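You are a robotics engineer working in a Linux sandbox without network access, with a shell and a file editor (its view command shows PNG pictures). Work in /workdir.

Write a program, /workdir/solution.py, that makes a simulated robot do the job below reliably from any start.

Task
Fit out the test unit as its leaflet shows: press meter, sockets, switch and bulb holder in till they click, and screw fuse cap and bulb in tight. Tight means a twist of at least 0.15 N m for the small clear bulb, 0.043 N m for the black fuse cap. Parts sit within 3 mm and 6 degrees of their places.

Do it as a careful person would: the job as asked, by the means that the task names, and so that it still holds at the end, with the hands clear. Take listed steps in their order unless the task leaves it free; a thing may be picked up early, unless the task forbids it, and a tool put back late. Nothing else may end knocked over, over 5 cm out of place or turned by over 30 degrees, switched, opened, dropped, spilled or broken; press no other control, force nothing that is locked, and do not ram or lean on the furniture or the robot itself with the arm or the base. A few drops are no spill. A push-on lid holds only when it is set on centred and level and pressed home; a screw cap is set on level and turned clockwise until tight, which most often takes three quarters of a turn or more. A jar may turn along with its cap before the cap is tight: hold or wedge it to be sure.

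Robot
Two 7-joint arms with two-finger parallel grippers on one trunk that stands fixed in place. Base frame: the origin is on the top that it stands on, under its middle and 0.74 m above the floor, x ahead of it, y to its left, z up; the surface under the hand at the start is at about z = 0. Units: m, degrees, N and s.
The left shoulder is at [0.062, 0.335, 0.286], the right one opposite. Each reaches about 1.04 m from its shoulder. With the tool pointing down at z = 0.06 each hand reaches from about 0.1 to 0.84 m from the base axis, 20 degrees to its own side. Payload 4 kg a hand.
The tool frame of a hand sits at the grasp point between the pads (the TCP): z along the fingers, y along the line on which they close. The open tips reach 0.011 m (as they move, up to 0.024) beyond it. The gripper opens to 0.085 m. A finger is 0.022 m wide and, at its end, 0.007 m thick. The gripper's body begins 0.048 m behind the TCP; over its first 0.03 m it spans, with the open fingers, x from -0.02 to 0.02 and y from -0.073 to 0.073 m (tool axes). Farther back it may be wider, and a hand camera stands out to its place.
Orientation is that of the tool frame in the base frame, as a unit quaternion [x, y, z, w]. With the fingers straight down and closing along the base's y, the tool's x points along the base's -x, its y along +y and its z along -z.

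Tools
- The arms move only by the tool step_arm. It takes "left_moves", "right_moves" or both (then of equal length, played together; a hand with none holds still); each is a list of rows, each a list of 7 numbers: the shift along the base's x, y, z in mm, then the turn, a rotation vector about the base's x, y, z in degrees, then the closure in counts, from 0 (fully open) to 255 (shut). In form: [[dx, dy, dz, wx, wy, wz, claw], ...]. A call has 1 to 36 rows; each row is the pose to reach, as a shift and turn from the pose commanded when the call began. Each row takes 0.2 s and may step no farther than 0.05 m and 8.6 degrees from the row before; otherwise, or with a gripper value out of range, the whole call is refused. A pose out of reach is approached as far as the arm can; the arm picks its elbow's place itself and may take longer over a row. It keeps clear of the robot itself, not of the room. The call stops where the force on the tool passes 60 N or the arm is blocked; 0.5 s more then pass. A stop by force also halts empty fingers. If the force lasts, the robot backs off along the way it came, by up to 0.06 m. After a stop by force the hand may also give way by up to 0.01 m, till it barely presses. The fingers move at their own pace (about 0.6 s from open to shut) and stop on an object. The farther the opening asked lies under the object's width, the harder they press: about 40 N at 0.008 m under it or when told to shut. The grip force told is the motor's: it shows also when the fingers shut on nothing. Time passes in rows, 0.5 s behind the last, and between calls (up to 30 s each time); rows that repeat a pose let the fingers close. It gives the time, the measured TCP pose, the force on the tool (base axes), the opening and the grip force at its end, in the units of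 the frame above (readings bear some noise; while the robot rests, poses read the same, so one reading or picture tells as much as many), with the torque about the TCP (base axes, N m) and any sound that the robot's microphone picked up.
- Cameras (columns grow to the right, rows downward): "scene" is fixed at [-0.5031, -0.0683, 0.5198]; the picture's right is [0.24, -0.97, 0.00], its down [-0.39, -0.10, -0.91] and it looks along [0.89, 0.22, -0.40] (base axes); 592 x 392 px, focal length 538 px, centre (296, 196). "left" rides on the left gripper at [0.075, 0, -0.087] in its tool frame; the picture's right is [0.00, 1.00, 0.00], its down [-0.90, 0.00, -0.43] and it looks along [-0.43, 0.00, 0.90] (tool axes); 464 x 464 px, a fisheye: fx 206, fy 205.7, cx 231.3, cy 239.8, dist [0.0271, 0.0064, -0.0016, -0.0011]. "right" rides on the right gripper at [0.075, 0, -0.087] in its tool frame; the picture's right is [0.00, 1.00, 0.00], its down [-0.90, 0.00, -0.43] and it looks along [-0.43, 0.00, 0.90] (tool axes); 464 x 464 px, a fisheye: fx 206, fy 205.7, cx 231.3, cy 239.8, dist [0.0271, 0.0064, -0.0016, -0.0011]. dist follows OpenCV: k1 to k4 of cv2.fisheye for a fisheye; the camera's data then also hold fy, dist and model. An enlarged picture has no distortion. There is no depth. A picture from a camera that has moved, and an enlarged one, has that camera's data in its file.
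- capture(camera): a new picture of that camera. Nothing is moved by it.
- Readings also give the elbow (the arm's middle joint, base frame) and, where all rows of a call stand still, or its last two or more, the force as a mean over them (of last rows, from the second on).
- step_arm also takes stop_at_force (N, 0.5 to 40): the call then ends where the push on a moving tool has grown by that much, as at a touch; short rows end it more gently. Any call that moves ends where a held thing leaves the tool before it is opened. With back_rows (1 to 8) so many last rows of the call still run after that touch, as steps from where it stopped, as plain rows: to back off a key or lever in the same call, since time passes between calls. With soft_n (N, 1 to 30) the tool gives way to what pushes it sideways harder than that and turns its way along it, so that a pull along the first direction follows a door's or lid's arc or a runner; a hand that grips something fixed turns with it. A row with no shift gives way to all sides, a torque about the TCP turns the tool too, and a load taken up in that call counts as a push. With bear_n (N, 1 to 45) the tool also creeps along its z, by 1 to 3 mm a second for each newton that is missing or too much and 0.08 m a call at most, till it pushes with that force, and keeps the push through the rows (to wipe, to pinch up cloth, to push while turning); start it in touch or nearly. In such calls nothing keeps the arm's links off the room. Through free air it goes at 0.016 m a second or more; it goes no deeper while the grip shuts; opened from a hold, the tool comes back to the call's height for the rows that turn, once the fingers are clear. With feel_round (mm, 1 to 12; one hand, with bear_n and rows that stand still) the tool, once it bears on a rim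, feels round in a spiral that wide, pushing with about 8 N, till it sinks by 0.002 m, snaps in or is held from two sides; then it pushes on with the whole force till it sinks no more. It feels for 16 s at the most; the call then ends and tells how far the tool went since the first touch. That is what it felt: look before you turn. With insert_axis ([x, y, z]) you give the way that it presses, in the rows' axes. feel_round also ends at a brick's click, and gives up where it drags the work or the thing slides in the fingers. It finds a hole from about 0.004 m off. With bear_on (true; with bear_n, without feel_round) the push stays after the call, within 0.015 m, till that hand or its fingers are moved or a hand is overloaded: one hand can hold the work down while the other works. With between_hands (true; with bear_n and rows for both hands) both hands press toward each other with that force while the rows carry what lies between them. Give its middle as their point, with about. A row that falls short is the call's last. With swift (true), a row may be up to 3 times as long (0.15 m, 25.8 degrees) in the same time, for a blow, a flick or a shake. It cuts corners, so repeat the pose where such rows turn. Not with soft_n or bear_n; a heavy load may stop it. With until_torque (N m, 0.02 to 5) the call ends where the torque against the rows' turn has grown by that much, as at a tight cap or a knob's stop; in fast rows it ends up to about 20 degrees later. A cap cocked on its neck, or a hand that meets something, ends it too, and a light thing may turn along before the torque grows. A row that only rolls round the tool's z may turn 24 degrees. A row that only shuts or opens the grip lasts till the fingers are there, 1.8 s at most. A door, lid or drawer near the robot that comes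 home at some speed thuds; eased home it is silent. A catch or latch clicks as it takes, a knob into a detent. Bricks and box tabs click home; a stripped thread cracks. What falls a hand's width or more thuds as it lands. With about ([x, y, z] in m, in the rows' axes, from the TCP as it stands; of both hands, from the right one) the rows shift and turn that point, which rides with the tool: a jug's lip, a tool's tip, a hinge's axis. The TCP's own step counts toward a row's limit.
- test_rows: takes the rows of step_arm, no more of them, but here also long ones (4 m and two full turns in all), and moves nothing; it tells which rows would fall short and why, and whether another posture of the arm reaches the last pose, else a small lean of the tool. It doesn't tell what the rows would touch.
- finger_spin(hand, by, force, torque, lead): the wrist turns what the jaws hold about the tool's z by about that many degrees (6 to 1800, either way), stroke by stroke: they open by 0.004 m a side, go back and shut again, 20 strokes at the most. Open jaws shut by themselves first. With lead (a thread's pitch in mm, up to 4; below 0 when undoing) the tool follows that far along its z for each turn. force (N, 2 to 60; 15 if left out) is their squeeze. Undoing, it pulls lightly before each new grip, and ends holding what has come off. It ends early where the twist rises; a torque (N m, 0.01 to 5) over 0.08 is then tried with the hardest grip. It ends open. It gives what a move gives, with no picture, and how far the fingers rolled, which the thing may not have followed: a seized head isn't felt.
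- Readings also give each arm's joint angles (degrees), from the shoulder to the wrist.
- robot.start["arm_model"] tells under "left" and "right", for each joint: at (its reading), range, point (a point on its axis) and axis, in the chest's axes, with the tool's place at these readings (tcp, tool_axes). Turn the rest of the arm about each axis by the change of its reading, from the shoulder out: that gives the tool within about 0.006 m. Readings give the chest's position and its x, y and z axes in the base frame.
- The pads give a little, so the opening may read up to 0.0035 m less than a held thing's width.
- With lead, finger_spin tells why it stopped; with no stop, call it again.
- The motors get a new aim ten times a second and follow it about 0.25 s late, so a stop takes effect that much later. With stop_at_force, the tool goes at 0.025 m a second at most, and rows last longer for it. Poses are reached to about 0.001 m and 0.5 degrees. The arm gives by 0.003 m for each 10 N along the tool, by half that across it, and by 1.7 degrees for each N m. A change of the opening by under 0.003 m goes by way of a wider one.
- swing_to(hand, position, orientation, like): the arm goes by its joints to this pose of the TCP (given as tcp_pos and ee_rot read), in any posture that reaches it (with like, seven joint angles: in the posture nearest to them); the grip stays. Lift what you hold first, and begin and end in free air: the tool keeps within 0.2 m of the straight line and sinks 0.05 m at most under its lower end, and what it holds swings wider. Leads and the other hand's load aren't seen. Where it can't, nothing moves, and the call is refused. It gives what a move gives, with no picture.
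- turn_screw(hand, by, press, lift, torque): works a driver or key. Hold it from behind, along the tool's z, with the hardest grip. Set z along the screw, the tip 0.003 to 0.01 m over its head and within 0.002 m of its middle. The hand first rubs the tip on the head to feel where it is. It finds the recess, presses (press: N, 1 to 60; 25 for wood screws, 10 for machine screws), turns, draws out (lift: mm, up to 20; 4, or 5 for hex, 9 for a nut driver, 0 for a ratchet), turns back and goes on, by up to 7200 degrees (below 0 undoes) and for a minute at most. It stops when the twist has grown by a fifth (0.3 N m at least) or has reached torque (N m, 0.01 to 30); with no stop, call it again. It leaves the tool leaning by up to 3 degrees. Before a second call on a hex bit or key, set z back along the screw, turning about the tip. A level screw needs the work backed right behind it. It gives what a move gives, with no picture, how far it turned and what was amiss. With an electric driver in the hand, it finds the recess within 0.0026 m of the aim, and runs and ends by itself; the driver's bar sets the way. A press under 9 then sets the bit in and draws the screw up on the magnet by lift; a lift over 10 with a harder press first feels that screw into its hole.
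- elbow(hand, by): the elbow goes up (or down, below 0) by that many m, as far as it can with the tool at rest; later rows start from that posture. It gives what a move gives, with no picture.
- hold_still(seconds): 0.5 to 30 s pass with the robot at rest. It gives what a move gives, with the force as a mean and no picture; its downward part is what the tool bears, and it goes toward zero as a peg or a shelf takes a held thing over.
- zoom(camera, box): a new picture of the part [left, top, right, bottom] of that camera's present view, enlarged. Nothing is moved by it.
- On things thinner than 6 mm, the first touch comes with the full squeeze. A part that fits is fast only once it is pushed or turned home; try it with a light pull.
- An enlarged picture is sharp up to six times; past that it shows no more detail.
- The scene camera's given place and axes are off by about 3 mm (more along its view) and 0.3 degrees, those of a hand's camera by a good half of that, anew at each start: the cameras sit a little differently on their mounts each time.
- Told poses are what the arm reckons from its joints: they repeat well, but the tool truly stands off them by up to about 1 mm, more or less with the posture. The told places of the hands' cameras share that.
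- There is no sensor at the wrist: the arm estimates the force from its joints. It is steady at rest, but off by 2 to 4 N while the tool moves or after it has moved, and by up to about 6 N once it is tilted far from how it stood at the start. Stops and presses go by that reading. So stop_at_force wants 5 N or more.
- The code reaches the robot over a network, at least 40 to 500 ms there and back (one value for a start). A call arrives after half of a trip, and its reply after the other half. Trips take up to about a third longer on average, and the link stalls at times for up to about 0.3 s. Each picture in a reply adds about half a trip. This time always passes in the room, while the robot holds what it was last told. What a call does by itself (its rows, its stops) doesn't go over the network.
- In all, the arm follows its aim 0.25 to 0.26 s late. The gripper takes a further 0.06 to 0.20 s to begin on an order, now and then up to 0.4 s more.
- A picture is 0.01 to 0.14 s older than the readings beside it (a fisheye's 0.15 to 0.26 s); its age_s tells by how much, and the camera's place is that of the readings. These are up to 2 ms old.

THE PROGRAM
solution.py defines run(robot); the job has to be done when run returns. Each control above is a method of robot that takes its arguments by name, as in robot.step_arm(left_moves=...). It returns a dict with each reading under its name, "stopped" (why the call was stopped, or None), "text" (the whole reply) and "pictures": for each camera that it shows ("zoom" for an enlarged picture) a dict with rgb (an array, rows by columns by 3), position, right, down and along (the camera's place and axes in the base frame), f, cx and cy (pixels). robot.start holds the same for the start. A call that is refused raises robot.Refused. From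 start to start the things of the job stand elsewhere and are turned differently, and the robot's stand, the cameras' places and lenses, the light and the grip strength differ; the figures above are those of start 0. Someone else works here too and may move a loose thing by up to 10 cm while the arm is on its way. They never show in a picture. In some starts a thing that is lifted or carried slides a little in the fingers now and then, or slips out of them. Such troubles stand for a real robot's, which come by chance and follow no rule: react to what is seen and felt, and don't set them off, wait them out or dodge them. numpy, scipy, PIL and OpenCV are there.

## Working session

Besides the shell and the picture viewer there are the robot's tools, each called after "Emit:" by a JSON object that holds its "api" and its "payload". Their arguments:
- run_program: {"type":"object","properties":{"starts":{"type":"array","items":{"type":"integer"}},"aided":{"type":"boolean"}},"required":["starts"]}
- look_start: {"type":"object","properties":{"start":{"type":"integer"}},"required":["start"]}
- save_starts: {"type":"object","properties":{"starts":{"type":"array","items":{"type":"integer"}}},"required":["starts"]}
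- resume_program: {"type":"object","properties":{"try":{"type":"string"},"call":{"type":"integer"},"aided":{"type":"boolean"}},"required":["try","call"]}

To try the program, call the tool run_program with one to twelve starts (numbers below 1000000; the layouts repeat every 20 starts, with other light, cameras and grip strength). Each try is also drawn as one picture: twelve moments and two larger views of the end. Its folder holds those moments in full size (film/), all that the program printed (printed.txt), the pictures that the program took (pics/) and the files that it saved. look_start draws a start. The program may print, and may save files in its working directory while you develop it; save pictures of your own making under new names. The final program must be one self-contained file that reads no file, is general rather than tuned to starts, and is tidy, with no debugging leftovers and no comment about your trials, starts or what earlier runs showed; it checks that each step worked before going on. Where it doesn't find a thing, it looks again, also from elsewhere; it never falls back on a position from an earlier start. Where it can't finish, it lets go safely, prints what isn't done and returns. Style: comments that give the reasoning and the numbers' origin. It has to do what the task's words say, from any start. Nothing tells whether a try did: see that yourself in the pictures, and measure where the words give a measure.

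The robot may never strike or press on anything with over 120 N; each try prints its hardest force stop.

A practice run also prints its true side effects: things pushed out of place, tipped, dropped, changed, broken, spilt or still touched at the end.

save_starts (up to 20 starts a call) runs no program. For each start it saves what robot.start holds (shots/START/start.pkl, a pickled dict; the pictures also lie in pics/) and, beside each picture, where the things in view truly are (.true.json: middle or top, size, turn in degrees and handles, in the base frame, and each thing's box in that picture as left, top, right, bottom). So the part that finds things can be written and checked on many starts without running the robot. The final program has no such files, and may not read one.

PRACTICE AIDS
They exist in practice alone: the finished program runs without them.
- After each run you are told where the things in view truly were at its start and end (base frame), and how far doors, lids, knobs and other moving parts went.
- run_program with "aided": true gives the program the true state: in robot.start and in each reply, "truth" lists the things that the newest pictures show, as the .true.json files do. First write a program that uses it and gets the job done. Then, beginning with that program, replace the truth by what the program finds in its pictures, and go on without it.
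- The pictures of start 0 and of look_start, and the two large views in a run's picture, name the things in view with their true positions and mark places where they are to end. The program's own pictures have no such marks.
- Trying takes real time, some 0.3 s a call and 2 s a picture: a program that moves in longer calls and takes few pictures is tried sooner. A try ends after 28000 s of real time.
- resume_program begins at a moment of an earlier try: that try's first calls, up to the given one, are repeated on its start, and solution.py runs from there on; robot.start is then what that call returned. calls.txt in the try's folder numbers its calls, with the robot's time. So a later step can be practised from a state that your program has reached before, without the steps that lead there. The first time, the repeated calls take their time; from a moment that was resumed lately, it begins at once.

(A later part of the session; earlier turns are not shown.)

```bash
cd /workdir && cat src/60_plan.py src/70_job.py
```

```text
# --------------------------------------------------------------------------------------- planning

# hold: the tool's pose in the part's frame. square: whether the pads lie flat on its sides.
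# shallow: whether only their tips do.
Grasp = namedtuple("Grasp", "hold width opening square shallow cost")
# where: the part's pose. host: the thing in whose hole that is, if any. hover: the tool's pose in
# free air from which it gets there in a straight line.
Place = namedtuple("Place", "where host hover cost")
Move = namedtuple("Move", "part arm grasp source target")

MOST_ROLL = np.sin(np.radians(33))  # rolled farther, the hand's lower finger meets the table


def grasps(part, most=14, leans=range(-60, 61, 10)):
    """Ways to take hold of a part as it lies, plainest first, up to some cost.

    The fingers close square to the part's sides, or at a cost along any level line. The hand may
    lean in the plane of its pads, hold with their side or only their tips, and open less widely.
    """
    boxlike = len(part.handles[0].corners) == 8
    sides = [(part.pose @ pose(yaw=yaw))[:3, 1] for yaw in range(0, 360, 90 if boxlike else 15)]
    lines = [(heading_of(side) - 90, np.degrees(np.arcsin(side[2])), True)
             for side in sides if abs(side[2]) < MOST_ROLL]
    lines += [(heading, 0, False) for heading in range(0, 360, 15)
              if np.max(sides @ pose(yaw=heading)[:3, 1]) < 0.99]
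    options = []
    for style in itertools.product(lines, leans, (0, -4, 4, -8, 8), (False, True), (11, 6),
                                   (False, True)):
        (_, roll, square), lean, offset, shallow, play, spare = style
        cost = (abs(lean) / 15 + round(abs(roll) / 5) / 2 + (offset / 3.5) ** 2 + 2 * shallow
                + 2 * (play < 10) + 4 * spare + 6 * (not square))
        if cost < most:
            options.append((cost, style))
    for cost, ((heading, roll, square), lean, offset, shallow, play, spare) in sorted(options):
        handle = part.handles[spare]
        frame = pose(*apply(part.pose, handle.centre), heading, 0, roll)
        across = apply(inv(frame) @ part.pose, handle.corners)[:, 1]
        width = np.ptp(across) + 2 * handle.rounding
        depth = part.bite / (3 if shallow else 1) - np.interp(width, OPENINGS, TIPS)
        hand = (frame @ pose(0, (across.min() + across.max()) / 2, pitch=lean) @ DOWNWARD
                @ pose(offset, 0, depth))
        if width + play < OPENINGS[-1]:
            yield Grasp(inv(part.pose) @ hand, width, round(width + play), square, shallow, cost)


class Planner:
    """Chooses the next move that brings a part nearer to being fitted."""

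    def __init__(self, bench):
        self.bench = bench
        self.failed = []  # moves that have gone wrong
        self.awkward = []  # points from which a part couldn't be stood up

    def access(self, arm, part, grasp, host=None, margin=2.0):
        """How an arm gets to and from a grasp on a part, as a Place; None if it can't."""
        bench, where = self.bench, part.pose @ grasp.hold
        angles = arm.angles_for(where)
        if angles is None or abs(angles[6]) > 135:
            return None
        hand, held = hand_model(grasp.opening), part.at(inv(grasp.hold))
        others = bench.things(part, bench.table)
        # The fingers may come down on a host as the part ends its way into the hole.
        end = shifted(where, 7 * UP) if host else where
        if (hand.at(end).gap(others, margin) < margin
                or hand.at(where).gap([bench.table, part], 1.5) < 1.5):
            return None
        at_end = bench.clearance(arm, end, [hand], others)
        for way in [UP] if host else [UP, -where[:3, 2]]:
            least = at_end
            for distance in range(15, 166, 15):
                if least < margin:
                    break
                hover = shifted(where, distance * way)
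                least = min(least, bench.clearance(arm, hover, [hand], others))
                if hand.at(hover).gap([part], 1.5) < 1.5:
                    break
                if distance > 40 and bench.clearance(
                        arm, hover, [hand, held], bench.things(part) + [part]) >= FREE:
                    return Place(part.pose, host, hover, strain(angles) + 12 / least)
        return None

    def moves(self, part, choices, targets, margin):
        bench = self.bench
        verticals = np.reshape([where[2, :3] for where, _ in targets], (-1, 3))
        # A part that is held askew may turn in the fingers: it can only be set down as it was.
        alike = (verticals @ part.pose[2, :3] > 0.99) & np.equal([h for _, h in targets], None)
        for grasp in choices:
            # At the target, too, the hand is to lean by little more than 60 degrees.
            _, rolled, pointing = (verticals @ grasp.hold[:3, :3]).T
            fitting = (abs(rolled) < MOST_ROLL) & (pointing < -0.47) & (alike | grasp.square)
            for arm in bench.arms if fitting.any() else ():
                source = self.access(arm, part, grasp, margin=margin)
                target = source and self.place(arm, part, grasp, itertools.compress(targets, fitting))
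                if target:
                    yield Move(part, arm, grasp, source, target)

    def place(self, arm, part, grasp, targets):
        """The easiest of the targets, pairs of a pose and a host, to put a held part at."""
        def awkwardness(target):
            angles = arm.angles_for(target[0] @ grasp.hold)
            return np.inf if angles is None else strain(angles)

        for where, host in sorted(targets, key=awkwardness)[:30]:
            place = self.access(arm, part.at(where), grasp, host)
            # A part is only stood where it can go straight to its seat from, with room to spare.
            if place and (host is self.bench.unit or tilt_of(where) > 10
                          or self.direct(part.at(where), margin=2.5, among=2)):
                return place
        return None

    def best(self, moves, among):
        def cost(move):
            # What has gone wrong is tried in another way next time, if there is one.
            repeated = sum(norm(step_between(other.source.hover, move.source.hover)) < 25
                           for other in self.failed if other.arm is move.arm)
            return (move.grasp.cost + move.source.cost + move.target.cost + 2 * repeated
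                    + 3 * (move.arm is not self.bench.arm))

        def passable(move):
            part, arm, grasp, source, target = move
            hand, held = hand_model(grasp.opening), part.at(inv(grasp.hold))
            return (self.bench.route(arm, arm.hub, source.hover, [hand]) is not None
                    and self.bench.route(arm, source.hover, target.hover, [hand, held]) is not None)

        return first(filter(passable, sorted(itertools.islice(moves, among), key=cost)))

    def spots(self, part):
        """For each arm, a few well spread points of the table in easy reach and with room."""
        bench = self.bench
        points = np.array(list(itertools.product(range(60, 660, 15), range(-400, 560, 15), [10.0])))
        room = -bench.past_edge(points)
        for thing in bench.things(part, bench.table):
            for solid in thing.solids:
                room = np.minimum(room, solid.distance(apply(inv(thing.pose), points)))
        usable = room > part.radius + 5
        for arm in 3 * bench.arms:
            stretch = abs(norm(points[:, :2] - arm.shoulder[:2], axis=1) - 480)
            merit = np.minimum(room, 90) - 0.1 * stretch - 0.03 * norm(points - part.middle, axis=1)
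            merit[~usable | (stretch > 200)] = -np.inf
            if np.isfinite(merit.max()):
                spot = points[merit.argmax()]
                usable &= norm(points - spot, axis=1) > 70
                yield spot

    def on_table(self, part, attitudes, level=0.0):
        return [(part.resting(pose(*spot, yaw) @ shifted(attitude, -attitude[:3, 3])
                              @ pose(*-part.centre), level), None)
                for spot in self.spots(part) for attitude in attitudes for yaw in range(0, 360, 30)]

    def upright_places(self, part):
        """Lists of targets at which a part can wait upright, the safer list first."""
        stand = self.bench.stand
        if part.nest is not None and stand.pose is not None:
            yield [(stand.pose @ part.nest @ pose(yaw=yaw), stand) for yaw in range(0, 360, 15)]
        yield self.on_table(part, [np.eye(4)])

    def direct(self, part, margin=1.5, among=24):
        """The best move straight to the part's seat, with the hand along the part's axis."""
        if tilt_of(part.pose) > 10:
            return None
        unit = self.bench.unit
        targets = [(unit.pose @ part.perch @ pose(yaw=yaw), unit)
                   for yaw in range(0, 360, part.repeat)]
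        # What is screwed in must be held on the axis about which the hand turns.
        choices = [grasp for grasp in grasps(part, 4, [0]) if not grasp.shallow and (
            not part.thread or norm(grasp.hold[:2, 3]) < 2 and tilt_of(grasp.hold) > 177)]
        return self.best(self.moves(part, choices, targets, margin), among)

    def aside(self, part, targets):
        """The best move to one of some targets, by any grasp, with a wide margin if possible."""
        return first(self.best(self.moves(part, grasps(part, most), targets, margin), 8)
                     for most, margin in ((8, 5), (14, 1.5)) if targets)

    def can_be_raised(self, part, targets):
        """Whether a part that lies on its side is easily stood up at any of some targets."""
        choices = [grasp for grasp in grasps(part, 5.5, (-50, -40, 40, 50)) if grasp.shallow]
        return bool(self.best(self.moves(part, choices, targets, 8), 2))

    def shift(self, part):
        """A move that stands a part up in a free place, or else makes that easier next time."""
        def target_lists():
            if tilt_of(part.pose) < 10:
                yield from self.upright_places(part)
                return
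            as_it_is = self.on_table(part, [part.pose])
            if tilt_of(part.pose) > 135:
                # Tipped by 70 degrees, a part that stood on its head sinks onto its side. It is
                # let go just above the table, since a pad's corner comes lower than the part.
                sides = [pose(pitch=110) @ pose(yaw=spin) for spin in (0, 90, 180, 270)]
                yield self.on_table(part, sides, 3.0)
            else:
                for upright in self.upright_places(part):
                    yield upright
                    yield [each for each in as_it_is
                           if self.can_be_raised(part.at(each[0]), upright)]
            self.awkward.append(part.middle)
            yield [each for each in as_it_is
                   if norm(part.at(each[0]).middle - self.awkward, axis=1).min() > 60]

        return first(self.aside(part, targets) for targets in target_lists())

    def next_move(self, part):
        """A move of the part, or else of a neighbour that hems it in; None if there is neither."""
        gaps = {other: part.gap([other], 60) for other in self.bench.parts
                if other is not part and not other.fitted and other.pose is not None}
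        neighbours = [other for other in sorted(gaps, key=gaps.get) if gaps[other] < 60]
        return self.direct(part) or first(self.shift(each) for each in [part, *neighbours])


# ---------------------------------------------------------------------------------------- the job

TOUCH = 7  # N; the force reading wanders by up to 4 N while the arm moves
PRESS = 18  # N; the catches give at about 10 N, and parts slide in the grip from 22 N on
STROKE = 120  # degrees by which a part is screwed in before the fingers take a new hold
TRIES = 12  # moves and setbacks allowed for each part


class Fitter:
    """Handles the parts."""

    def __init__(self, bench):
        self.bench, self.planner = bench, Planner(bench)
        self.last_touched = None  # where to look first for a part that is lost

    def grip(self, move):
        """Take hold of a part, looking again at each stage: it may be moved while the hand nears."""
        bench, (part, arm, grasp, source, _) = self.bench, move
        for stage in range(3):
            # Once the fingers are round it, they may hide too much of it for a measurement.
            there = bench.refine(part) or stage and not bench.is_gone(part)
            if not there or norm(step_between(source.where, part.pose)[:3]) > 8:
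                part.pose = None
                raise Setback("it is no longer where it was seen")
            goal = part.pose @ grasp.hold
            if stage and norm(step_between(arm.aim, goal)[:3]) < 1.2:
                break
            if not arm.line(goal, 5, stop_at_force=TOUCH):
                raise Setback("the hand didn't get down to it")
        # Glass gets about two thirds of the full squeeze, which comes 8 mm under the width.
        arm.set_opening(grasp.width - 6.5 if part.solids[0].colour == GLASS else 0)
        if arm.width < 10 or grasp.square and abs(arm.width - grasp.width + 0.5) > 3:
            part.pose = None
            raise Setback("the fingers didn't close on it")
        held = inv(arm.pose) @ part.pose
        held[1, 3] = inv(grasp.hold)[1, 3]  # the closing fingers centre it between them
        arm.held, part.pose = part.at(held), None

    def still_held(self):
        """Whether the part is still in the hand: without it, the fingers shut as far as asked."""
        arm = self.bench.arm
        if arm.held and arm.width < np.interp(-arm.closure, np.negative(COUNTS), OPENINGS) + 2:
            arm.held = None
        return bool(arm.held)

    def measure_held(self):
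        """See how the part sits in the fingers. Tells whether it could be made out.

        Between the pads it can swivel, and slide, mostly downward. Matches are compared by the
        length of outline found, not by its share, which also grows if a faint piece is hidden.
        """
        bench, arm = self.bench, self.bench.arm
        hand, held = arm.pose, arm.held.at(arm.pose @ arm.held.pose)
        view, known = arm.zoom(held.middle, held.radius + 10), bench.scenery()
        axes = np.kron(np.eye(2), pose(yaw=heading_of(hand[:3, 1]) - 90)[:3, :3])
        firm = fit(held, view, known, axes * [1, 1, 0.7, 0.3, 0.7, 1.5], (2, 1.5, 0.8, 0.5))
        slid = max((fit(held.at(shifted(held.pose, axes[:3, :3] @ [x, 0, -z])), view, known,
                        axes * [3, 1, 8, 0.5, 10, 1.5], (5, 4, 3, 2, 1.5, 0.8, 0.5), held.pose)
                    for x, z in ((0, 0), (-5, 3), (5, 3), (0, 7))), key=lambda each: each.found)
        match = slid if slid.found > 1.15 * firm.found else firm
        if match.share > 0.4:
            arm.held = held.at(inv(hand) @ match.where)
        return match.share > 0.4

    def bring(self, grasp, place):
        """Carry the held part over a place. Gives the tool pose that puts it there."""
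        bench, arm, where, host = self.bench, self.bench.arm, place.where, place.host
        if self.still_held():
            bench.travel(place.hover)
        if not self.still_held():
            raise Setback("it slipped out of the fingers")
        if not self.measure_held() and host:
            raise Setback("it can't be made out in the hand")
        # The hand makes up for a little sliding, except that a thread must stay on the wrist's axis.
        slid = abs(step_between(grasp.hold, inv(arm.held.pose)))
        aside, askew = (2.5, 4) if arm.held.thread and host is bench.unit else (7, 8)
        if norm(slid[:2]) > aside or slid[2] > 5 or norm(slid[3:5]) > askew:
            raise Setback("it has slid in the fingers")
        if host:
            within = inv(host.pose) @ where
            if not bench.refine(host, (host.middle + arm.held.at(where).middle) / 2, 80, 4):
                raise Setback(f"the {host.name} can't be made out")
            where = host.pose @ within
        return where @ inv(arm.held.pose)

    def lower_into(self, goal, depth):
        """Lower the held part into a hole, in which it is that deep when the tool is at goal."""
        arm = self.bench.arm

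        def entered():
            return arm.pose[2, 3] - goal[2, 3] < depth / 2

        if not arm.line(shifted(goal, (depth + 5) * UP), 10):
            raise Setback("the hand didn't get to the hole")
        arm.line(shifted(goal, -7 * UP), 1.5, stop_at_force=TOUCH)
        if not entered():
            arm.follow([arm.aim] * 4, bear_n=8, feel_round=3, insert_axis=[0, 0, -1])
        if not entered():
            raise Setback("it didn't go into its hole")

    def press_home(self):
        """Press the part in till it clicks. If no click is heard, a light pull tells."""
        arm = self.bench.arm
        clicked = "snap" in arm.reading["text"]
        for _ in range(2):
            arm.shift(-18 * UP, 1.0, stop_at_force=PRESS)
            clicked |= "snap" in arm.reading["text"]
            if clicked:
                return
        pressed = arm.pose
        arm.shift(7 * UP, 0.7, stop_at_force=TOUCH)
        if arm.pose[2, 3] - pressed[2, 3] > 1.5:
            raise Setback("it didn't click in")

    def screw_home(self, part, grasp):
        """Turn the part till the twist is reached, and once more to see that it stays so.

        The strokes are kept short and about the wrist's middle. In long ones the arm helps by
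        swinging its elbow far out, and the hand no longer stays on the thread's axis.
        """
        arm, thread = self.bench.arm, part.thread
        start, stroke = arm.aim, STROKE / 2
        for _ in range((thread.turns + 2) * 360 // STROKE):
            text = arm.act("finger_spin", hand=arm.side, by=stroke, force=15,
                           torque=thread.torque, lead=thread.pitch)["text"]
            self.let_go(grasp)
            rolled = float(re.search(r"rolled: (-?[\d.]+)", text)[1])
            part.turned += rolled
            if "torque asked" in text and rolled < 15 and part.turned > 360 * (thread.turns - 0.5):
                return
            if "nothing" in text:
                raise Setback("it is no longer between the fingers")
            arm.line(shifted(start, (arm.aim[2, 3] - start[2, 3]) * UP) @ pose(yaw=-STROKE / 2))
            stroke = STROKE
        raise Setback("it didn't come tight")

    def let_go(self, grasp):
        self.bench.arm.set_opening(grasp.opening)
        self.bench.arm.held = None

    def back_off(self, grasp, place):
        """Go back the way the hand came to a place, as far as it isn't back already."""
        arm = self.bench.arm
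        way = unit_length(place.hover[:3, 3] - (place.where @ grasp.hold)[:3, 3])
        left = way @ (place.hover[:3, 3] - arm.aim[:3, 3])
        if left > 2 and norm(np.cross(way, place.hover[:3, 3] - arm.aim[:3, 3])) < 40:
            arm.shift(left * way)

    def set_down(self, part, grasp, place):
        arm, goal = self.bench.arm, self.bring(grasp, place)
        if place.host:
            self.lower_into(goal, STAND_TOP - part.nest[2, 3])
        else:
            arm.line(shifted(goal, 15 * UP), 10)
            arm.line(shifted(goal, -2 * UP), 1.0, stop_at_force=TOUCH)
        part.pose = place.where
        self.let_go(grasp)

    def check(self, part):
        """See that a part sits in its seat, well within the task's 3 mm and 6 degrees."""
        bench = self.bench
        for again in range(3):
            part.pose = bench.unit.pose @ part.seat
            if again:
                bench.go_and_look(apply(part.pose, part.solids[0].corners), (35, 20), 300)
            bench.refine(bench.unit, (bench.unit.middle + part.middle) / 2, 80, 4)
            part.pose = seat = bench.unit.pose @ part.seat
            if bench.refine(part, turn=2):
                off = step_between(seat, part.pose)
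                if norm(off[:3]) < 2.5 and norm(off[3:]) < 5:
                    part.pose, part.fitted = seat, True
                    return
        raise Setback("it doesn't show in its seat")

    def put_aside(self, part, grasp):
        """Set a part that is left in the hand down safely: upright, or else as it hangs."""
        arm, planner = self.bench.arm, self.planner
        hanging = part.at(arm.pose @ arm.held.pose)
        for targets in [*planner.upright_places(hanging), planner.on_table(hanging, [hanging.pose])]:
            grasp = grasp._replace(hold=inv(arm.held.pose))
            place = planner.place(arm, part, grasp, targets)
            if place:
                with contextlib.suppress(Setback):
                    self.set_down(part, grasp, place)
                self.back_off(grasp, place)
                if not self.still_held():
                    return
        # With nowhere to go, it is lowered onto whatever is below rather than dropped.
        above = arm.aim
        arm.shift(-above[2, 3] * UP, 2, stop_at_force=TOUCH)
        self.let_go(grasp)
        arm.line(above)

    def carry_out(self, move):
        """Make a move. However it ends, the hand is empty and in free air afterwards."""
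        bench, (part, arm, grasp, source, target) = self.bench, move
        bench.use(arm)
        arm.set_opening(grasp.opening)
        bench.travel(source.hover)
        near = source
        try:
            self.grip(move)
            # A part that has dropped into its own hole stays in it.
            way = step_between(source.where, target.where)
            if target.host is not bench.unit or norm(way[:2]) > 3 or way[2] < -3:
                self.back_off(grasp, source)
                near = target
                if target.host is not bench.unit:
                    self.set_down(part, grasp, target)
                    return
                self.lower_into(self.bring(grasp, target), part.lead_in)
            if part.thread:
                self.screw_home(part, grasp)
            else:
                self.press_home()
            self.let_go(grasp)
        finally:
            self.last_touched = np.r_[arm.pose[:2, 3], 20.0]
            if not self.still_held():
                self.let_go(grasp)
            self.back_off(grasp, near)
            if self.still_held():
                self.put_aside(part, grasp)
        self.check(part)

    def advance(self, part):
        """Make one move with a part, or with a neighbour that hems it in."""
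        self.bench.inspect(part, self.last_touched)
        move = self.planner.next_move(part)
        if not move:
            raise Setback("no hand can get at it")
        try:
            self.carry_out(move)
        except Setback:
            self.planner.failed.append(move)
            raise

    def fit(self, part):
        for _ in range(TRIES):
            try:
                self.advance(part)
            except Setback as setback:
                print(f"{part.name}: {setback}")
            if part.fitted:
                return
        raise Setback(f"the {part.name} could not be fitted")


def run(robot):
    bench = Bench(robot)
    try:
        bench.get_ready()
        for part in bench.parts:
            Fitter(bench).fit(part)
    except Setback as setback:
        print(f"Stopping: {setback}")
    try:
        bench.withdraw()
    except Setback as setback:
        print(f"The hand stays where it is: {setback}")
    undone = [part.name for part in bench.parts if not part.fitted]
    print("Not fitted: " + ", ".join(undone) if undone else "All parts are fitted.")
```

```bash
cd /workdir; ls dev; cat dev/build.sh dev/ed.py dev/hooks.py dev/drops.py dev/rec.py dev/lg.sh; ls | head -30; ls runs 2>/dev/null | tail -30
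```

```text
build.sh
core.py
data.py
dims.py
drops.py
e1.py
e2.py
e3.py
e4.py
e5.py
e6.py
e7.py
e8.py
e9.py
ed.py
fake.py
grab.py
hooks.py
lg.sh
lst.py
m1.py
m2.py
m3.py
m4.py
meas.py
meas2.py
mini.py
mont.py
ortho.py
pics.py
postures.py
rec.py
replay.py
slides.py
t_fall.py
t_plan.py
t_rec.py
#!/bin/bash
# build.sh [extra files...]: concatenates the sources (and dev extras) into solution.py
cd /workdir && cat src/[1-8]*.py "$@" > solution.py && python -c "import ast;ast.parse(open('solution.py').read())" && wc -l solution.py
def edit(f,*pairs):
    s=open(f).read()
    for a,b in zip(pairs[::2],pairs[1::2]):
        assert s.count(a)==1,(f,s.count(a),a)
        s=s.replace(a,b)
    open(f,'w').write(s)
def between(f,a,b,new):
    s=open(f).read(); i=s.index(a); j=s.index(b,i) if b else len(s)
    open(f,'w').write(s[:i]+new+s[j:])
def _wrap(cls,name,after=None,before=None):
    f=getattr(cls,name)
    def g(self,*a,**k):
        c=before(self,*a,**k) if before else None
        r=f(self,*a,**k)
        if after: after(self,r,c,*a,**k)
        return r
    setattr(cls,name,g)
_wrap(Bench,'identify',lambda s,r,c,P,*g:_log('   rec',len(P),P[0].centre.round(),r[0].name,'%.2f'%r[0].merit,np.round(_short(r[0].pose)),_err(r[0])))
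_wrap(Bench,'refine',lambda s,r,c,t,*a,**k:_log('  refine',t.name,r,'%.2f'%_fit_last[-1],step_between(c,t.pose),_err(t)),lambda s,t,*a,**k:t.pose)
_wrap(Bench,'scan',lambda s,r,c:_log(' scan puzzles',[(t.name,round(float(t.merit),2),t.middle.round().tolist()) for t in r],'missing',[t.name for t in s.missing()]))
_wrap(Bench,'is_gone',lambda s,r,c,t,*a:r and _log('  gone',t.name))
_wrap(Bench,'go_and_look',None,lambda s,t,*a:_log(' look at',t.mean(0).round()))
_wrap(Bench,'find_unit',lambda s,r,c:_log(' unit',r,_short(s.unit.pose),_short(s.leaflet.pose)))
_wrap(Arm,'calibrate',lambda s,r,c:_log(' mount',s.side,step_between(s.told_mount,s.mount)))
_wrap(Fitter,'measure_held',lambda s,r,c:_log('  held',step_between(c,s.bench.arm.held.pose),r,[(m.found,round(m.share,2)) for m in _matches[-5:]].__repr__().replace('np.int64','').replace('np.float64','').replace('(','').replace(')',''),_err(s.bench.arm.held.at(s.bench.arm.pose@s.bench.arm.held.pose))),lambda s:s.bench.arm.held.pose)
_wrap(Fitter,'carry_out',None,lambda s,m:_log('MOVE',m.part.name,m.arm.side,'->',m.target.host.name if m.target.host else 'table',_short(m.target.where),'grasp %.1f w %.0f/%d src %.1f tgt %.1f'%(m.grasp.cost,m.grasp.width,m.grasp.opening,m.source.cost,m.target.cost),_short(m.grasp.hold@DOWNWARD)))
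_fit,_fit_last,_matches=fit,[0],[]
def fit(*a,**k):
    r=_fit(*a,**k); _fit_last.append(r.share); _matches.append(r); return r
_N={'panel meter':'meter','black socket module':'black socket','white socket module':'white socket','red switch module':'switch','black fuse cap':'fuse cap','white bulb holder':'bulb holder','small clear bulb':'bulb','bulb stand':'stand'}
def _err(t):
    for d in _Rec.truth or ():
        if _N.get(d['name'])==t.name: return 'true%s tilt %s'%((1000*np.array(d['centre'])-t.middle).round(),d['tilt'])
    return ''
_init=Setback.__init__
def _sb(s,*a): _init(s,*a); _log('SETBACK',*a)
Setback.__init__=_sb
_run=run
def run(robot,save=True):
    try: _run(_Rec(robot,save))
    except Exception: _log('CRASH',_tb.format_exc()); raise
# practice of recovery: the hand opens on its way, once for some of the parts
_travel=Bench.travel; _dropped=set(); _rng=[None]
def _drop_travel(self,goal):
    arm=self.arm
    if _rng[0] is None: _rng[0]=np.random.default_rng(int(np.asarray(arm.lens['rgb'],np.int64).sum())%100000)
    rng=_rng[0]
    if arm.held and arm.held.name not in _dropped:
        _dropped.add(arm.held.name)
        if rng.uniform()<.45:
            poses=self.route(arm,arm.aim,goal,[arm.hand,arm.held],arm.angles[6])
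            k=max(1,len(poses)-int(rng.integers(0,5)))
            if k>4: arm.follow(poses[:k-4])
            batch=poses[max(0,k-4):k]; c=arm.closure; wide=int(np.interp(arm.width+8,OPENINGS,COUNTS))
            rows=[[*step_between(arm.aim,w).tolist(),c if i<len(batch)-2 else wide] for i,w in enumerate(batch)]
            arm.act('step_arm',**{arm.side+'_moves':rows+[rows[-1]]*3})
            _log('DROP',arm.held.name); arm.held=None; arm.closure=wide
            raise Setback('let fall on purpose')
    return _travel(self,goal)
Bench.travel=_drop_travel


# ---- dev recorder
import pickle as _pk, time as _time, os as _os, json as _json, traceback as _tb
np.set_printoptions(suppress=True, linewidth=200, precision=1)
def _short(T): return None if T is None else np.round(np.r_[T[:3,3],Rotation.from_matrix(T[:3,:3]).as_euler('ZYX',degrees=True)],1).tolist()
class _Rec:
    n=0; t=0; truth=None; out='log.txt'
    def __init__(s,robot,save=True): s._r=robot; s.start=robot.start; s.Refused=robot.Refused; s._f=open('calls.pkl','wb') if save else None; s._dump(('start',{},robot.start))
    def _dump(s,x):
        if s._f: _pk.dump(x,s._f); s._f.flush()
    def __getattr__(s,name):
        def call(**k):
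            _Rec.n+=1
            try: r=getattr(s._r,name)(**k)
            except s.Refused as e: s._dump((name,k,str(e))); _log('  refused',name,e); raise
            s._dump((name,k,r)); _Rec.t=r.get('time_s',_Rec.t); _Rec.truth=r.get('truth')
            if 'left_tcp_pos' in r:
                h=k.get('hand') or ('left' if 'left_moves' in k else 'right')
                extra=[l[:110] for l in r['text'].split('\n') if l and not l.startswith(('time_s','left_','right_','chest')) and 'joints allow' not in l]
                _log('  .',name,h[0],len(k.get(h+'_moves',[])) or '',{a:b for a,b in k.items() if a not in (h+'_moves','hand','position','orientation','like')} or '',np.array(r[h+'_tcp_pos'])*1000,'F',np.array(r[h+'_wrist_force']),'w',round(r[h+'_gripper_width']*1000,1),r[h+'_gripper_force'],'q',np.round(r[h+'_joint angles']).astype(int),*extra)
            return r
        return call
def _log(*a): print(_Rec.n,'t%.0f'%_Rec.t,*a,file=open(_Rec.out,'a'))
#!/bin/bash
# lg.sh run from to : log lines between call numbers
awk -v a=$2 -v b=$3 '$1>=a && $1<=b' /workdir/runs/$1/log.txt | sed -E "s/ (left|right) joints allow[^]]*\]//; s/step_arm //; s/\{'stop_at_force': ([0-9]+)\}/sf\1/; s/ +/ /g; s/\[ /[/g; s/\. / /g; s/\.0([],])/\1/g" | cut -c1-${4:-190}
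dev
pics
runs
shots
solution.py
src
start0
view
016_start64
016_start68
016_start69
016_start70
016_start71
016_start73
017_start29
017_start30
017_start45
017_start48
017_start54
017_start56
017_start59
017_start62
017_start63
017_start66
017_start72
017_start80
018_start81
018_start82
018_start83
018_start84
018_start87
018_start89
018_start91
018_start93
018_start95
018_start96
018_start97
018_start98
```

```bash
cd /workdir && cat dev/core.py dev/data.py dev/grab.py dev/replay.py dev/pics.py dev/t_fall.py; df -h /workdir | tail -1; du -sh runs
```

```text
import glob,pickle,sys
for _f in sorted(glob.glob('/workdir/src/[1-8]*.py')): exec(compile(open(_f).read(),_f,'exec'))
def told(c):
    T=np.eye(4); T[:3,3]=np.array(c['position'])*1000; T[:3,:3]=Rotation.from_matrix(np.stack([c['right'],c['down'],c['along']],1)).as_matrix(); return T
def mkview(c,mount=(0,)*6): return View(c,told(c)@moved(np.eye(4),np.array(mount,float)))
def tcp(c):
    T=np.eye(4); T[:3,3]=c['p']*1000; T[:3,:3]=c['R']; return T
def draw(view,things,others=(),text=''):
    im=(255*(view.rgb[...,::-1]/255.)**.7).astype(np.uint8).copy()
    for t in things:
        P,_,_=visible_outline(t,[o for o in [*things,*others] if o is not t],view.eye)
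        for p in view.project(P): cv2.circle(im,tuple(np.round(p*8).astype(int).tolist()),5,(0,255,0),-1,cv2.LINE_AA,3)
    cv2.putText(im,text,(3,12),0,.45,(0,255,255),1)
    return im
def grid(ims,n,out='/workdir/view/a.png',sc=1):
    ims=[cv2.resize(i,None,fx=sc,fy=sc,interpolation=cv2.INTER_AREA) for i in ims]
    while len(ims)%n: ims.append(ims[0]*0)
    cv2.imwrite(out,np.vstack([np.hstack(ims[i:i+n]) for i in range(0,len(ims),n)]))
def short(T): return np.round(np.r_[T[:3,3],Rotation.from_matrix(T[:3,:3]).as_euler('ZYX',degrees=True)],2).tolist()
np.set_printoptions(suppress=True,linewidth=200,precision=2)

import json,time
NAMES={'panel meter':'meter','black socket module':'black socket','white socket module':'white socket','red switch module':'switch','black fuse cap':'fuse cap','white bulb holder':'bulb holder','small clear bulb':'bulb','bulb stand':'stand','test unit leaflet':'leaflet'}
def truth_of(s):
    T={}
    for c in ('scene','right','left'):
        for t in json.load(open(f'/workdir/shots/{s%20}/pics/000_{c}.true.json'))['things']:
            if t['name'] in NAMES: T[NAMES[t['name']]]=t
    if s%20==14: T['bulb holder']=dict(centre=[-.061,-.146,.019],yaw=0,tilt=0)
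    return T
class Still:
    class Refused(Exception): pass
    def __init__(s,start): s.start=pickle.load(open(f'/workdir/shots/{start}/start.pkl','rb'))
def true_bench(s):
    b=Bench(Still(s%20)); T=truth_of(s)
    for t in b.loose():
        d=T[t.name]; c=1000*np.array(d['centre'])
        t.pose=t.resting(pose(*c,d['yaw'],d['tilt'])@pose(*-t.centre))
    if s%20==5: p=b.parts[6]; p.pose=p.resting(pose(372,-32,0,-21.6,77))
    b.unit.pose=b.stand.pose@pose(-225,-60)
    d=T['leaflet']; c=1000*np.array(d['centre']); b.leaflet.pose=pose(*c[:2],0,d['yaw'])@pose(y=-96)
    rear=apply(inv(b.unit.pose)@b.leaflet.pose,b.leaflet.corners)[:,1].max(); b.wall.pose=b.unit.pose@pose(y=rear)
    return b
def grabbed(run):
    """yields (record, bench, patches) saved by grab.py, rebuilt with the present sources"""
    for o in pickle.load(open(f'/tmp/grab_{run}.pkl','rb')):
        b=Bench(Still(int(run.split('start')[-1])%20)); b.bare=o['bare']; b.arm=b.arms[o['arm']]
        for t in (b.unit,b.stand,b.leaflet,b.wall,*b.parts): t.pose=o['poses'].get(t.name)
        for p,f in zip(b.parts,o['fitted']): p.fitted=f
        for a,(r,m) in zip(b.arms,o['arms']): a.reading,a.mount=r,m
        P=[]
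        for v,c,reach,cell in o['patches']:
            w=View.__new__(View); w.__dict__=v; P.append(Patch(w,b.scenery(),c,reach,cell))
        yield o,b,P
exec(open('/workdir/dev/core.py').read())
import os,re
def calls(d):
    f=open(d+'/calls.pkl','rb')
    while True:
        try: yield pickle.load(f)
        except Exception: return
class One:
    Refused=Still.Refused
    def zoom(s,**k): return s.r
    def capture(s,**k): return s.r
RUNS=sorted(glob.glob('/workdir/runs/01[23]_start*'),key=lambda d:int(d.split('start')[-1]))
def shots(d):
    """yields (tag, bench with true poses, arm, view)"""
    s=int(d.split('start')[-1]); b=true_bench(s); o=One()
    tags=['cal left','cal right','wide','unit']+['far '+t.name for t in b.loose()]+[x+t.name for t in b.parts for x in ('near ','wide ')]
    if s==34: b.parts[5].pose=b.parts[5].pose@pose(yaw=-75)
    for name,k,r in calls(d):
        if name=='start': o.start=r; b.arms=[Arm(o,'right'),Arm(o,'left')]
        elif 'left_tcp_pos' in r:
            for a in b.arms: a.reading=r
        else:
            b.arm=a=b.arms[k['camera']=='left']; o.r=r; tag=tags.pop(0)
            if tag.startswith('cal'): a.calibrate()
            yield tag,b,a,a.view(list(r['pictures'].values())[0])
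# grab.py run call... : replays the run's own solution; pickles the state and patches given to identify() at these calls
import sys,pickle,numpy as np
d='/workdir/runs/'+sys.argv[1]; want=[int(a) for a in sys.argv[2:]]
def calls(d):
    f=open(d+'/calls.pkl','rb')
    while True:
        try: yield pickle.load(f)
        except Exception: return
G={}; exec(compile(open(d+'/solution.py').read(),d+'/solution.py','exec'),G); G['_Rec'].out='/tmp/replay.log'; open('/tmp/replay.log','w')
class Done(BaseException): pass
class Replay:
    class Refused(Exception): pass
    def __init__(s): s.it=calls(d); s.start=next(s.it)[2]
    def __getattr__(s,name):
        def call(**k):
            if G['_Rec'].n>max(want): raise Done()
            n,_,r=next(s.it); assert n==name,(n,name,G['_Rec'].n)
            if isinstance(r,str): raise s.Refused(r)
            return r
        return call
out=[]; B=G['Bench']; f0=B.identify
def identify(b,patches,*a):
    n=G['_Rec'].n
    if n in want:
        out.append(dict(n=n,truth=G['_Rec'].truth,bare=b.bare,poses={t.name:t.pose for t in b.things()},fitted=[p.fitted for p in b.parts],
            arms=[({k:v for k,v in x.reading.items() if k!='pictures'},x.mount) for x in b.arms],arm=b.arms.index(b.arm),
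            patches=[(p.view.__dict__,p.centre,p.half*p.cell+.01,p.cell) for p in patches]))
    return f0(b,patches,*a)
B.identify=identify
try: G['run'](Replay(),False)
except Done: pass
pickle.dump(out,open(f'/tmp/grab_{sys.argv[1]}.pkl','wb')); print([o['n'] for o in out])
# replay.py run call... : re-runs the run's own solution.py on its recorded replies; draws the best fits made at these calls
import sys,pickle,glob,numpy as np,cv2
d='/workdir/runs/'+sys.argv[1]; want=[int(a) for a in sys.argv[2:]]
C={}; exec(open('/workdir/dev/data.py').read(),C)
G={}; exec(compile(open(d+'/solution.py').read(),d+'/solution.py','exec'),G); G['_Rec'].out='/tmp/replay.log'; open('/tmp/replay.log','w')
class Done(BaseException): pass
class Replay:
    class Refused(Exception): pass
    def __init__(s): s.it=C['calls'](d); s.start=next(s.it)[2]
    def __getattr__(s,name):
        def call(**k):
            if G['_Rec'].n>max(want): raise Done()
            n,_,r=next(s.it); assert n==name,(n,name,G['_Rec'].n)
            if isinstance(r,str): raise s.Refused(r)
            return r
        return call
best={}; f0=G['fit']
def fit(t,v,o,*a,**k):
    r=f0(t,v,o,*a,**k); n=G['_Rec'].n
    if n in want and r[-1]>=best.get(n,(-1,))[0]: best[n]=(r[-1],v,t.at(r[0]),[x.at(x.pose) for x in o])
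    if DUMP and not v.fisheye and sys._getframe(1).f_code.co_name=='refine' and r[-1]>.35: keep.append((t.name,r[0],dict(v.__dict__,rgb=v.rgb.astype(np.uint8)),[(x.name,x.pose,round(2*abs(x.solids[0].corners[:,1]).min()) if x.name=='hand' else 0) for x in o]))
    return r
import os
DUMP=os.environ.get('DUMP'); keep=[]
G['fit']=fit
try: G['run'](Replay(),False)
except Done: pass
if DUMP: pickle.dump(keep,open(f'/tmp/keep_{sys.argv[1]}.pkl','wb')); sys.exit()
C['visible_outline']=G['visible_outline']
C['grid']([C['draw'](v,[t],o,f'{n} {t.name} {s:.2f}') for n,(s,v,t,o) in best.items()],3)
# pics.py run call... : the pictures of these calls side by side
exec(open('/workdir/dev/data.py').read())
want=[int(a) for a in sys.argv[2:]]; ims=[]
for n,(name,k,r) in enumerate(calls('/workdir/runs/'+sys.argv[1])):
    if n in want: ims.append(np.ascontiguousarray(list(r['pictures'].values())[0]['rgb'][...,::-1]).astype(np.uint8))
    if n>=max(want): break
grid(ims,4,sc=.7)
# recognition of fallen parts on the drop experiment's pictures
exec(open('/workdir/dev/core.py').read())
def items():
    for d in sorted(glob.glob('/workdir/runs/016*')):
        D=pickle.load(open(d+'/fallen.pkl','rb')); s=int(d.split('start')[-1])
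        for name,g in itertools.groupby(D,key=lambda e:e[1]):
            yield s,name,[e for e in g if e[0]=='zoom']
def mk(e,b):
    v=View.__new__(View); v.__dict__.update(e[3]); v.rgb=v.rgb.astype(np.float32)
    M={t.name:t for t in [b.unit,b.stand,*parts_in_order(),*b.parts,b.leaflet,TRUNK,b.wall,b.table]}; L=itertools.cycle(LINKS); known=[]
    order=[p.name for p in parts_in_order()]
    for n,P,w in e[4]:
        t=(hand_model(w) if n=='hand' else next(L) if n=='link' else M[n]).at(P)
        if n in order and order.index(n)<order.index(e[1]): t.plain=False
        elif n in M: M[n].pose=P
        known.append(t)
    return v,known
if __name__=='__main__':
    ims=[]
    for i,(s,name,E) in enumerate(items()):
        if i%int(sys.argv[2])!=int(sys.argv[1]) or not E: continue
        b=true_bench(s); p=next(p for p in b.parts if p.name==name); b.parts=b.parts[b.parts.index(p):]; p.pose=None
        T=next(e[2] for e in E if e[2]); c=1000*np.array(T['centre']); r=p.radius+30
        if T['tilt']==0 and len(sys.argv)<4: continue
        P=[Patch(*mk(e,b),c,r,max(1,r/55)) for e in E]
        f=lambda t:'%s%d %.2f'%('' if t.name==name else t.name[:7]+'!',round(tilt_of(t.pose)),t.merit)+('' if tilt_of(t.pose)<10 or tilt_of(t.pose)>170 else ' h%d'%heading_of(t.pose[:3,2]))
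        single=[b.identify([x])[0] for x in P]; found=[]
        for k in range(3): found=b.identify(P[:k+1][::-1],found[:4])
        t=found[0]; other=next((o for o in found if o.name!=t.name or o.pose[:3,2]@t.pose[:3,2]<.9),None)
        print(s,name,T['tilt'],'|',', '.join(map(f,single)),'=>',f(t),'d%.0f'%norm(t.middle-c),'next',other and f(other),flush=True)
/dev/vda        252G  7.9G   74G  10% /
6.4G	runs
```

```bash
cd /workdir && grep -n "SETBACK" runs/018_*/log.txt runs/017_*/log.txt | grep -v purpose | cut -c1-150; dev/lg.sh 018_start83 415 440
```

```text
runs/018_start81/log.txt:79:69 t157 SETBACK it is no longer where it was seen
runs/018_start82/log.txt:38:34 t82 SETBACK the hand was stopped on its way (stopped in row 17 (left hand): the held thing left the tool; the commanded
runs/018_start83/log.txt:285:242 t631 SETBACK it is no longer where it was seen
runs/018_start83/log.txt:304:256 t666 SETBACK it is no longer where it was seen
runs/018_start83/log.txt:494:423 t1110 SETBACK the fingers didn't close on it
runs/018_start83/log.txt:520:444 t1162 SETBACK the fingers didn't close on it
runs/018_start84/log.txt:59:54 t128 SETBACK the hand was stopped on its way (stopped in row 6 (left hand): the held thing left the tool; the commanded
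runs/018_start87/log.txt:93:81 t165 SETBACK it is no longer where it was seen
runs/018_start87/log.txt:455:392 t837 SETBACK it was not found
runs/018_start87/log.txt:534:451 t986 SETBACK it was not found
runs/018_start91/log.txt:54:49 t95 SETBACK it is no longer where it was seen
runs/018_start91/log.txt:109:94 t180 SETBACK it has slid in the fingers
runs/018_start91/log.txt:416:365 t772 SETBACK it can't be made out in the hand
runs/018_start91/log.txt:419:367 t774 SETBACK it can't be made out in the hand
runs/018_start93/log.txt:278:239 t577 SETBACK it has slid in the fingers
runs/018_start93/log.txt:282:242 t586 SETBACK it has slid in the fingers
runs/018_start95/log.txt:104:95 t182 SETBACK the fingers didn't close on it
runs/018_start95/log.txt:235:202 t480 SETBACK the hand was stopped on its way (None)
runs/018_start95/log.txt:238:203 t482 SETBACK the hand was stopped on its way (None)
runs/018_start95/log.txt:241:204 t484 SETBACK the hand was stopped on its way (stopped in row 2 (right hand): the arm was blocked (upper arm on someth
runs/018_start95/log.txt:244:205 t485 SETBACK the hand was stopped on its way (None)
runs/018_start95/log.txt:247:206 t486 SETBACK the hand was stopped on its way (None)
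runs/018_start95/log.txt:250:207 t487 SETBACK the hand was stopped on its way (None)
runs/018_start95/log.txt:253:208 t489 SETBACK the hand was stopped on its way (stopped in row 2 (right hand): the arm was blocked (upper arm on someth
runs/018_start95/log.txt:256:209 t491 SETBACK the hand was stopped on its way (None)
runs/018_start95/log.txt:259:210 t492 SETBACK the hand was stopped on its way (None)
runs/018_start95/log.txt:262:211 t494 SETBACK the hand was stopped on its way (None)
runs/018_start95/log.txt:265:212 t495 SETBACK the hand was stopped on its way (None)
runs/018_start95/log.txt:268:213 t496 SETBACK the hand was stopped on its way (None)
runs/018_start95/log.txt:269:213 t496 SETBACK the fuse cap could not be fitted
runs/018_start95/log.txt:271:214 t497 SETBACK the hand was stopped on its way (None)
runs/018_start96/log.txt:109:96 t211 SETBACK it is no longer where it was seen
runs/018_start96/log.txt:314:273 t605 SETBACK it didn't go into its hole
runs/018_start96/log.txt:322:280 t631 SETBACK it didn't go into its hole
runs/018_start96/log.txt:326:283 t637 SETBACK it has slid in the fingers
runs/018_start96/log.txt:357:309 t710 SETBACK it has slid in the fingers
runs/018_start97/log.txt:135:116 t225 SETBACK it has slid in the fingers
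runs/018_start97/log.txt:138:118 t228 SETBACK it has slid in the fingers
runs/018_start97/log.txt:280:248 t496 SETBACK it has slid in the fingers
runs/017_start29/log.txt:85:77 t165 SETBACK the hand was stopped on its way (stopped in row 9 (left hand): the held thing left the tool; the commanded
runs/017_start29/log.txt:123:108 t234 SETBACK it is no longer where it was seen
runs/017_start29/log.txt:195:170 t366 SETBACK the hand was stopped on its way (stopped in row 10 (right hand): the held thing left the tool; the comma
runs/017_start45/log.txt:232:211 t550 SETBACK it can't be made out in the hand
runs/017_start45/log.txt:235:213 t552 SETBACK it can't be made out in the hand
runs/017_start48/log.txt:33:29 t76 SETBACK it is no longer where it was seen
runs/017_start54/log.txt:135:122 t252 SETBACK it is no longer where it was seen
runs/017_start56/log.txt:203:186 t460 SETBACK it didn't come tight
runs/017_start56/log.txt:231:209 t518 SETBACK the hand didn't get down to it
runs/017_start56/log.txt:326:282 t697 SETBACK it was not found
runs/017_start56/log.txt:417:351 t861 SETBACK it was not found
runs/017_start56/log.txt:488:403 t976 SETBACK it was not found
runs/017_start56/log.txt:581:476 t1151 SETBACK it can't be made out in the hand
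runs/017_start56/log.txt:584:478 t1152 SETBACK it can't be made out in the hand
runs/017_start56/log.txt:693:564 t1357 SETBACK it was not found
runs/017_start56/log.txt:809:652 t1584 SETBACK it was not found
runs/017_start56/log.txt:910:727 t1788 SETBACK it was not found
runs/017_start56/log.txt:970:773 t1901 SETBACK it was not found
runs/017_start56/log.txt:1047:831 t2069 SETBACK it was not found
runs/017_start56/log.txt:1109:877 t2192 SETBACK it was not found
runs/017_start56/log.txt:1110:877 t2192 SETBACK the bulb could not be fitted
runs/017_start59/log.txt:77:70 t160 SETBACK it is no longer where it was seen
runs/017_start62/log.txt:93:85 t174 SETBACK the hand was stopped on its way (stopped in row 14 (right hand): the held thing left the tool; the command
runs/017_start62/log.txt:158:134 t298 SETBACK it was not found
runs/017_start62/log.txt:238:196 t460 SETBACK it was not found
runs/017_start62/log.txt:277:225 t536 SETBACK swing_to was refused: it found no way there; nothing moved
runs/017_start62/log.txt:322:260 t639 SETBACK it was not found
runs/017_start62/log.txt:393:317 t800 SETBACK it was not found
runs/017_start62/log.txt:474:378 t986 SETBACK it was not found
runs/017_start62/log.txt:554:441 t1173 SETBACK it was not found
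runs/017_start62/log.txt:628:496 t1334 SETBACK it was not found
runs/017_start62/log.txt:697:548 t1477 SETBACK it was not found
runs/017_start62/log.txt:777:609 t1650 SETBACK it was not found
runs/017_start62/log.txt:837:654 t1785 SETBACK it was not found
runs/017_start62/log.txt:926:724 t2001 SETBACK it was not found
runs/017_start62/log.txt:927:724 t2001 SETBACK the white socket could not be fitted
415 t1089 scan puzzles [] missing []
415 t1089 MOVE bulb holder right -> table [523.8, 325.7, 34.2, -60, 0, -110] grasp 2.6 w 39/50 src 2.2 tgt 1.7 [-4.4, -7.5, 14.5, -120, -19.9, 180]
416 t1100  r 22 [108.3 209.5 129.6] F [0.4 -0.7 -0.6] w 49.6 0.0 q [76 37 2 93 -27 46 -95]
417 t1101  r 3 [100.9 205.9 81.2] F [0.8 -0.4 1 ] w 49.6 0.0 q [76 40 0 99 -32 34 -95]
418 t1101 refine bulb holder True 0.99 [2.8 -3 -1.3 -0 0 -0.6] true[-2 2 2.] tilt 180
419 t1105  r 13 sf7 [88.5 217.6 23 ] F [0.8 -1.2 -1.1] w 49.6 0.0 q [76 47 -2 99 -34 27 -93]
420 t1105 refine bulb holder True 0.91 [0.5 -0.4 1.1 0 0.1 0.2] true[-2 2 1.] tilt 180
421 t1107  r 1 sf7 [89.2 216.6 24.3] F [0.9 -1.2 -1.2] w 49.6 0.1 q [76 47 -2 99 -34 27 -93]
422 t1107 refine bulb holder True 0.89 [0.2 0.1 -0.1 0 0.1 0.1] true[-2 2 1.] tilt 180
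423 t1110  r 2 [89.2 216.6 24.6] F [0.2 -1.6 1.2] w 41.3 38.6 q [76 47 -2 99 -34 28 -93]
423 t1110 SETBACK the fingers didn't close on it
424 t1111  r 2 [89.2 216.5 24.5] F [-0.1 -0.8 -1 ] w 49.6 0.1 q [76 47 -2 99 -34 27 -93]
425 t1113  r 6 [103.3 202.9 79.3] F [0.9 -0.7 -0.5] w 49.6 0.1 q [75 40 0 100 -32 34 -95]
425 t1113 look at [89 217 20.]
426 t1118  r 17 [143.3 127.8 260.9] F [-0.1 0.2 -0.6] w 49.6 0.1 q [74 24 -8 85 4 71 -42]
428 t1118 rec 1 [80 228 15.] bulb holder 0.96 [81 226 38 -165 -0 180.] 
428 t1118 scan puzzles [] missing []
428 t1118 look at [81 226 13.]
429 t1126  r 22 [111.8 24.9 129.5] F [-0.5 -0.3 -0.9] w 49.6 0.1 q [49 29 -44 117 28 46 90]
430 t1128  r 1 [112.2 25.2 116.9] F [1.2 -2 -0.6] w 49.6 0.0 q [50 30 -43 118 30 44 88]
431 t1130  elbow r {'by': 0.043250774797037136} [112.4 25.1 117 ] F [0.8 -0.6 -1 ] w 49.6 0.1 q [73 24 -11 118 7 39 111] right hand out of reach, approached as far as the arm can: row 1
432 t1130 rec 1 [81 226 18.] bulb holder 0.95 [81 223 38 -163 0 180.] 
432 t1130 look at [81 226 13.]
433 t1135  r 9 [18.8 89.3 169.9] F [0.7 -1 -1.5] w 49.6 0.2 q [92 24 -5 103 3 53 62]
434 t1135 rec 2 [81 226 18.] bulb holder 0.95 [80 223 37 -166 -0 180.] 
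435 t1135 refine bulb holder True 1.00 [-0.3 -0.4 0.2 0 -0 0.3] 
436 t1135 scan puzzles [] missing []
436 t1135 MOVE bulb holder right -> table [523.8, 325.7, 34.2, -60, 0, -110] grasp 3.3 w 39/50 src 2.2 tgt 1.8 [-3.4, -5.9, 8.1, -120, -19.9, 180]
437 t1146  r 22 [347.8 13.7 130.1] F [0.5 -1 -0.7] w 49.6 0.1 q [71 33 30 102 -20 51 10]
438 t1151  r 22 [237.6 99.1 130 ] F [0.3 -1.1 -0.7] w 49.6 0.1 q [100 39 56 105 -48 57 -90]
439 t1154  r 9 [84.5 217.9 89.2] F [0.6 -0.8 -0.5] w 49.6 0.1 q [104 45 42 99 -62 53 -76]
440 t1156  elbow r {'by': 0.04644776279254347} [84.5 218 89.7] F [0.6 -0.9 0.2] w 49.6 0.1 q [92 41 22 98 -49 43 -86] right hand out of reach, approached as far as the arm can: row 1
```

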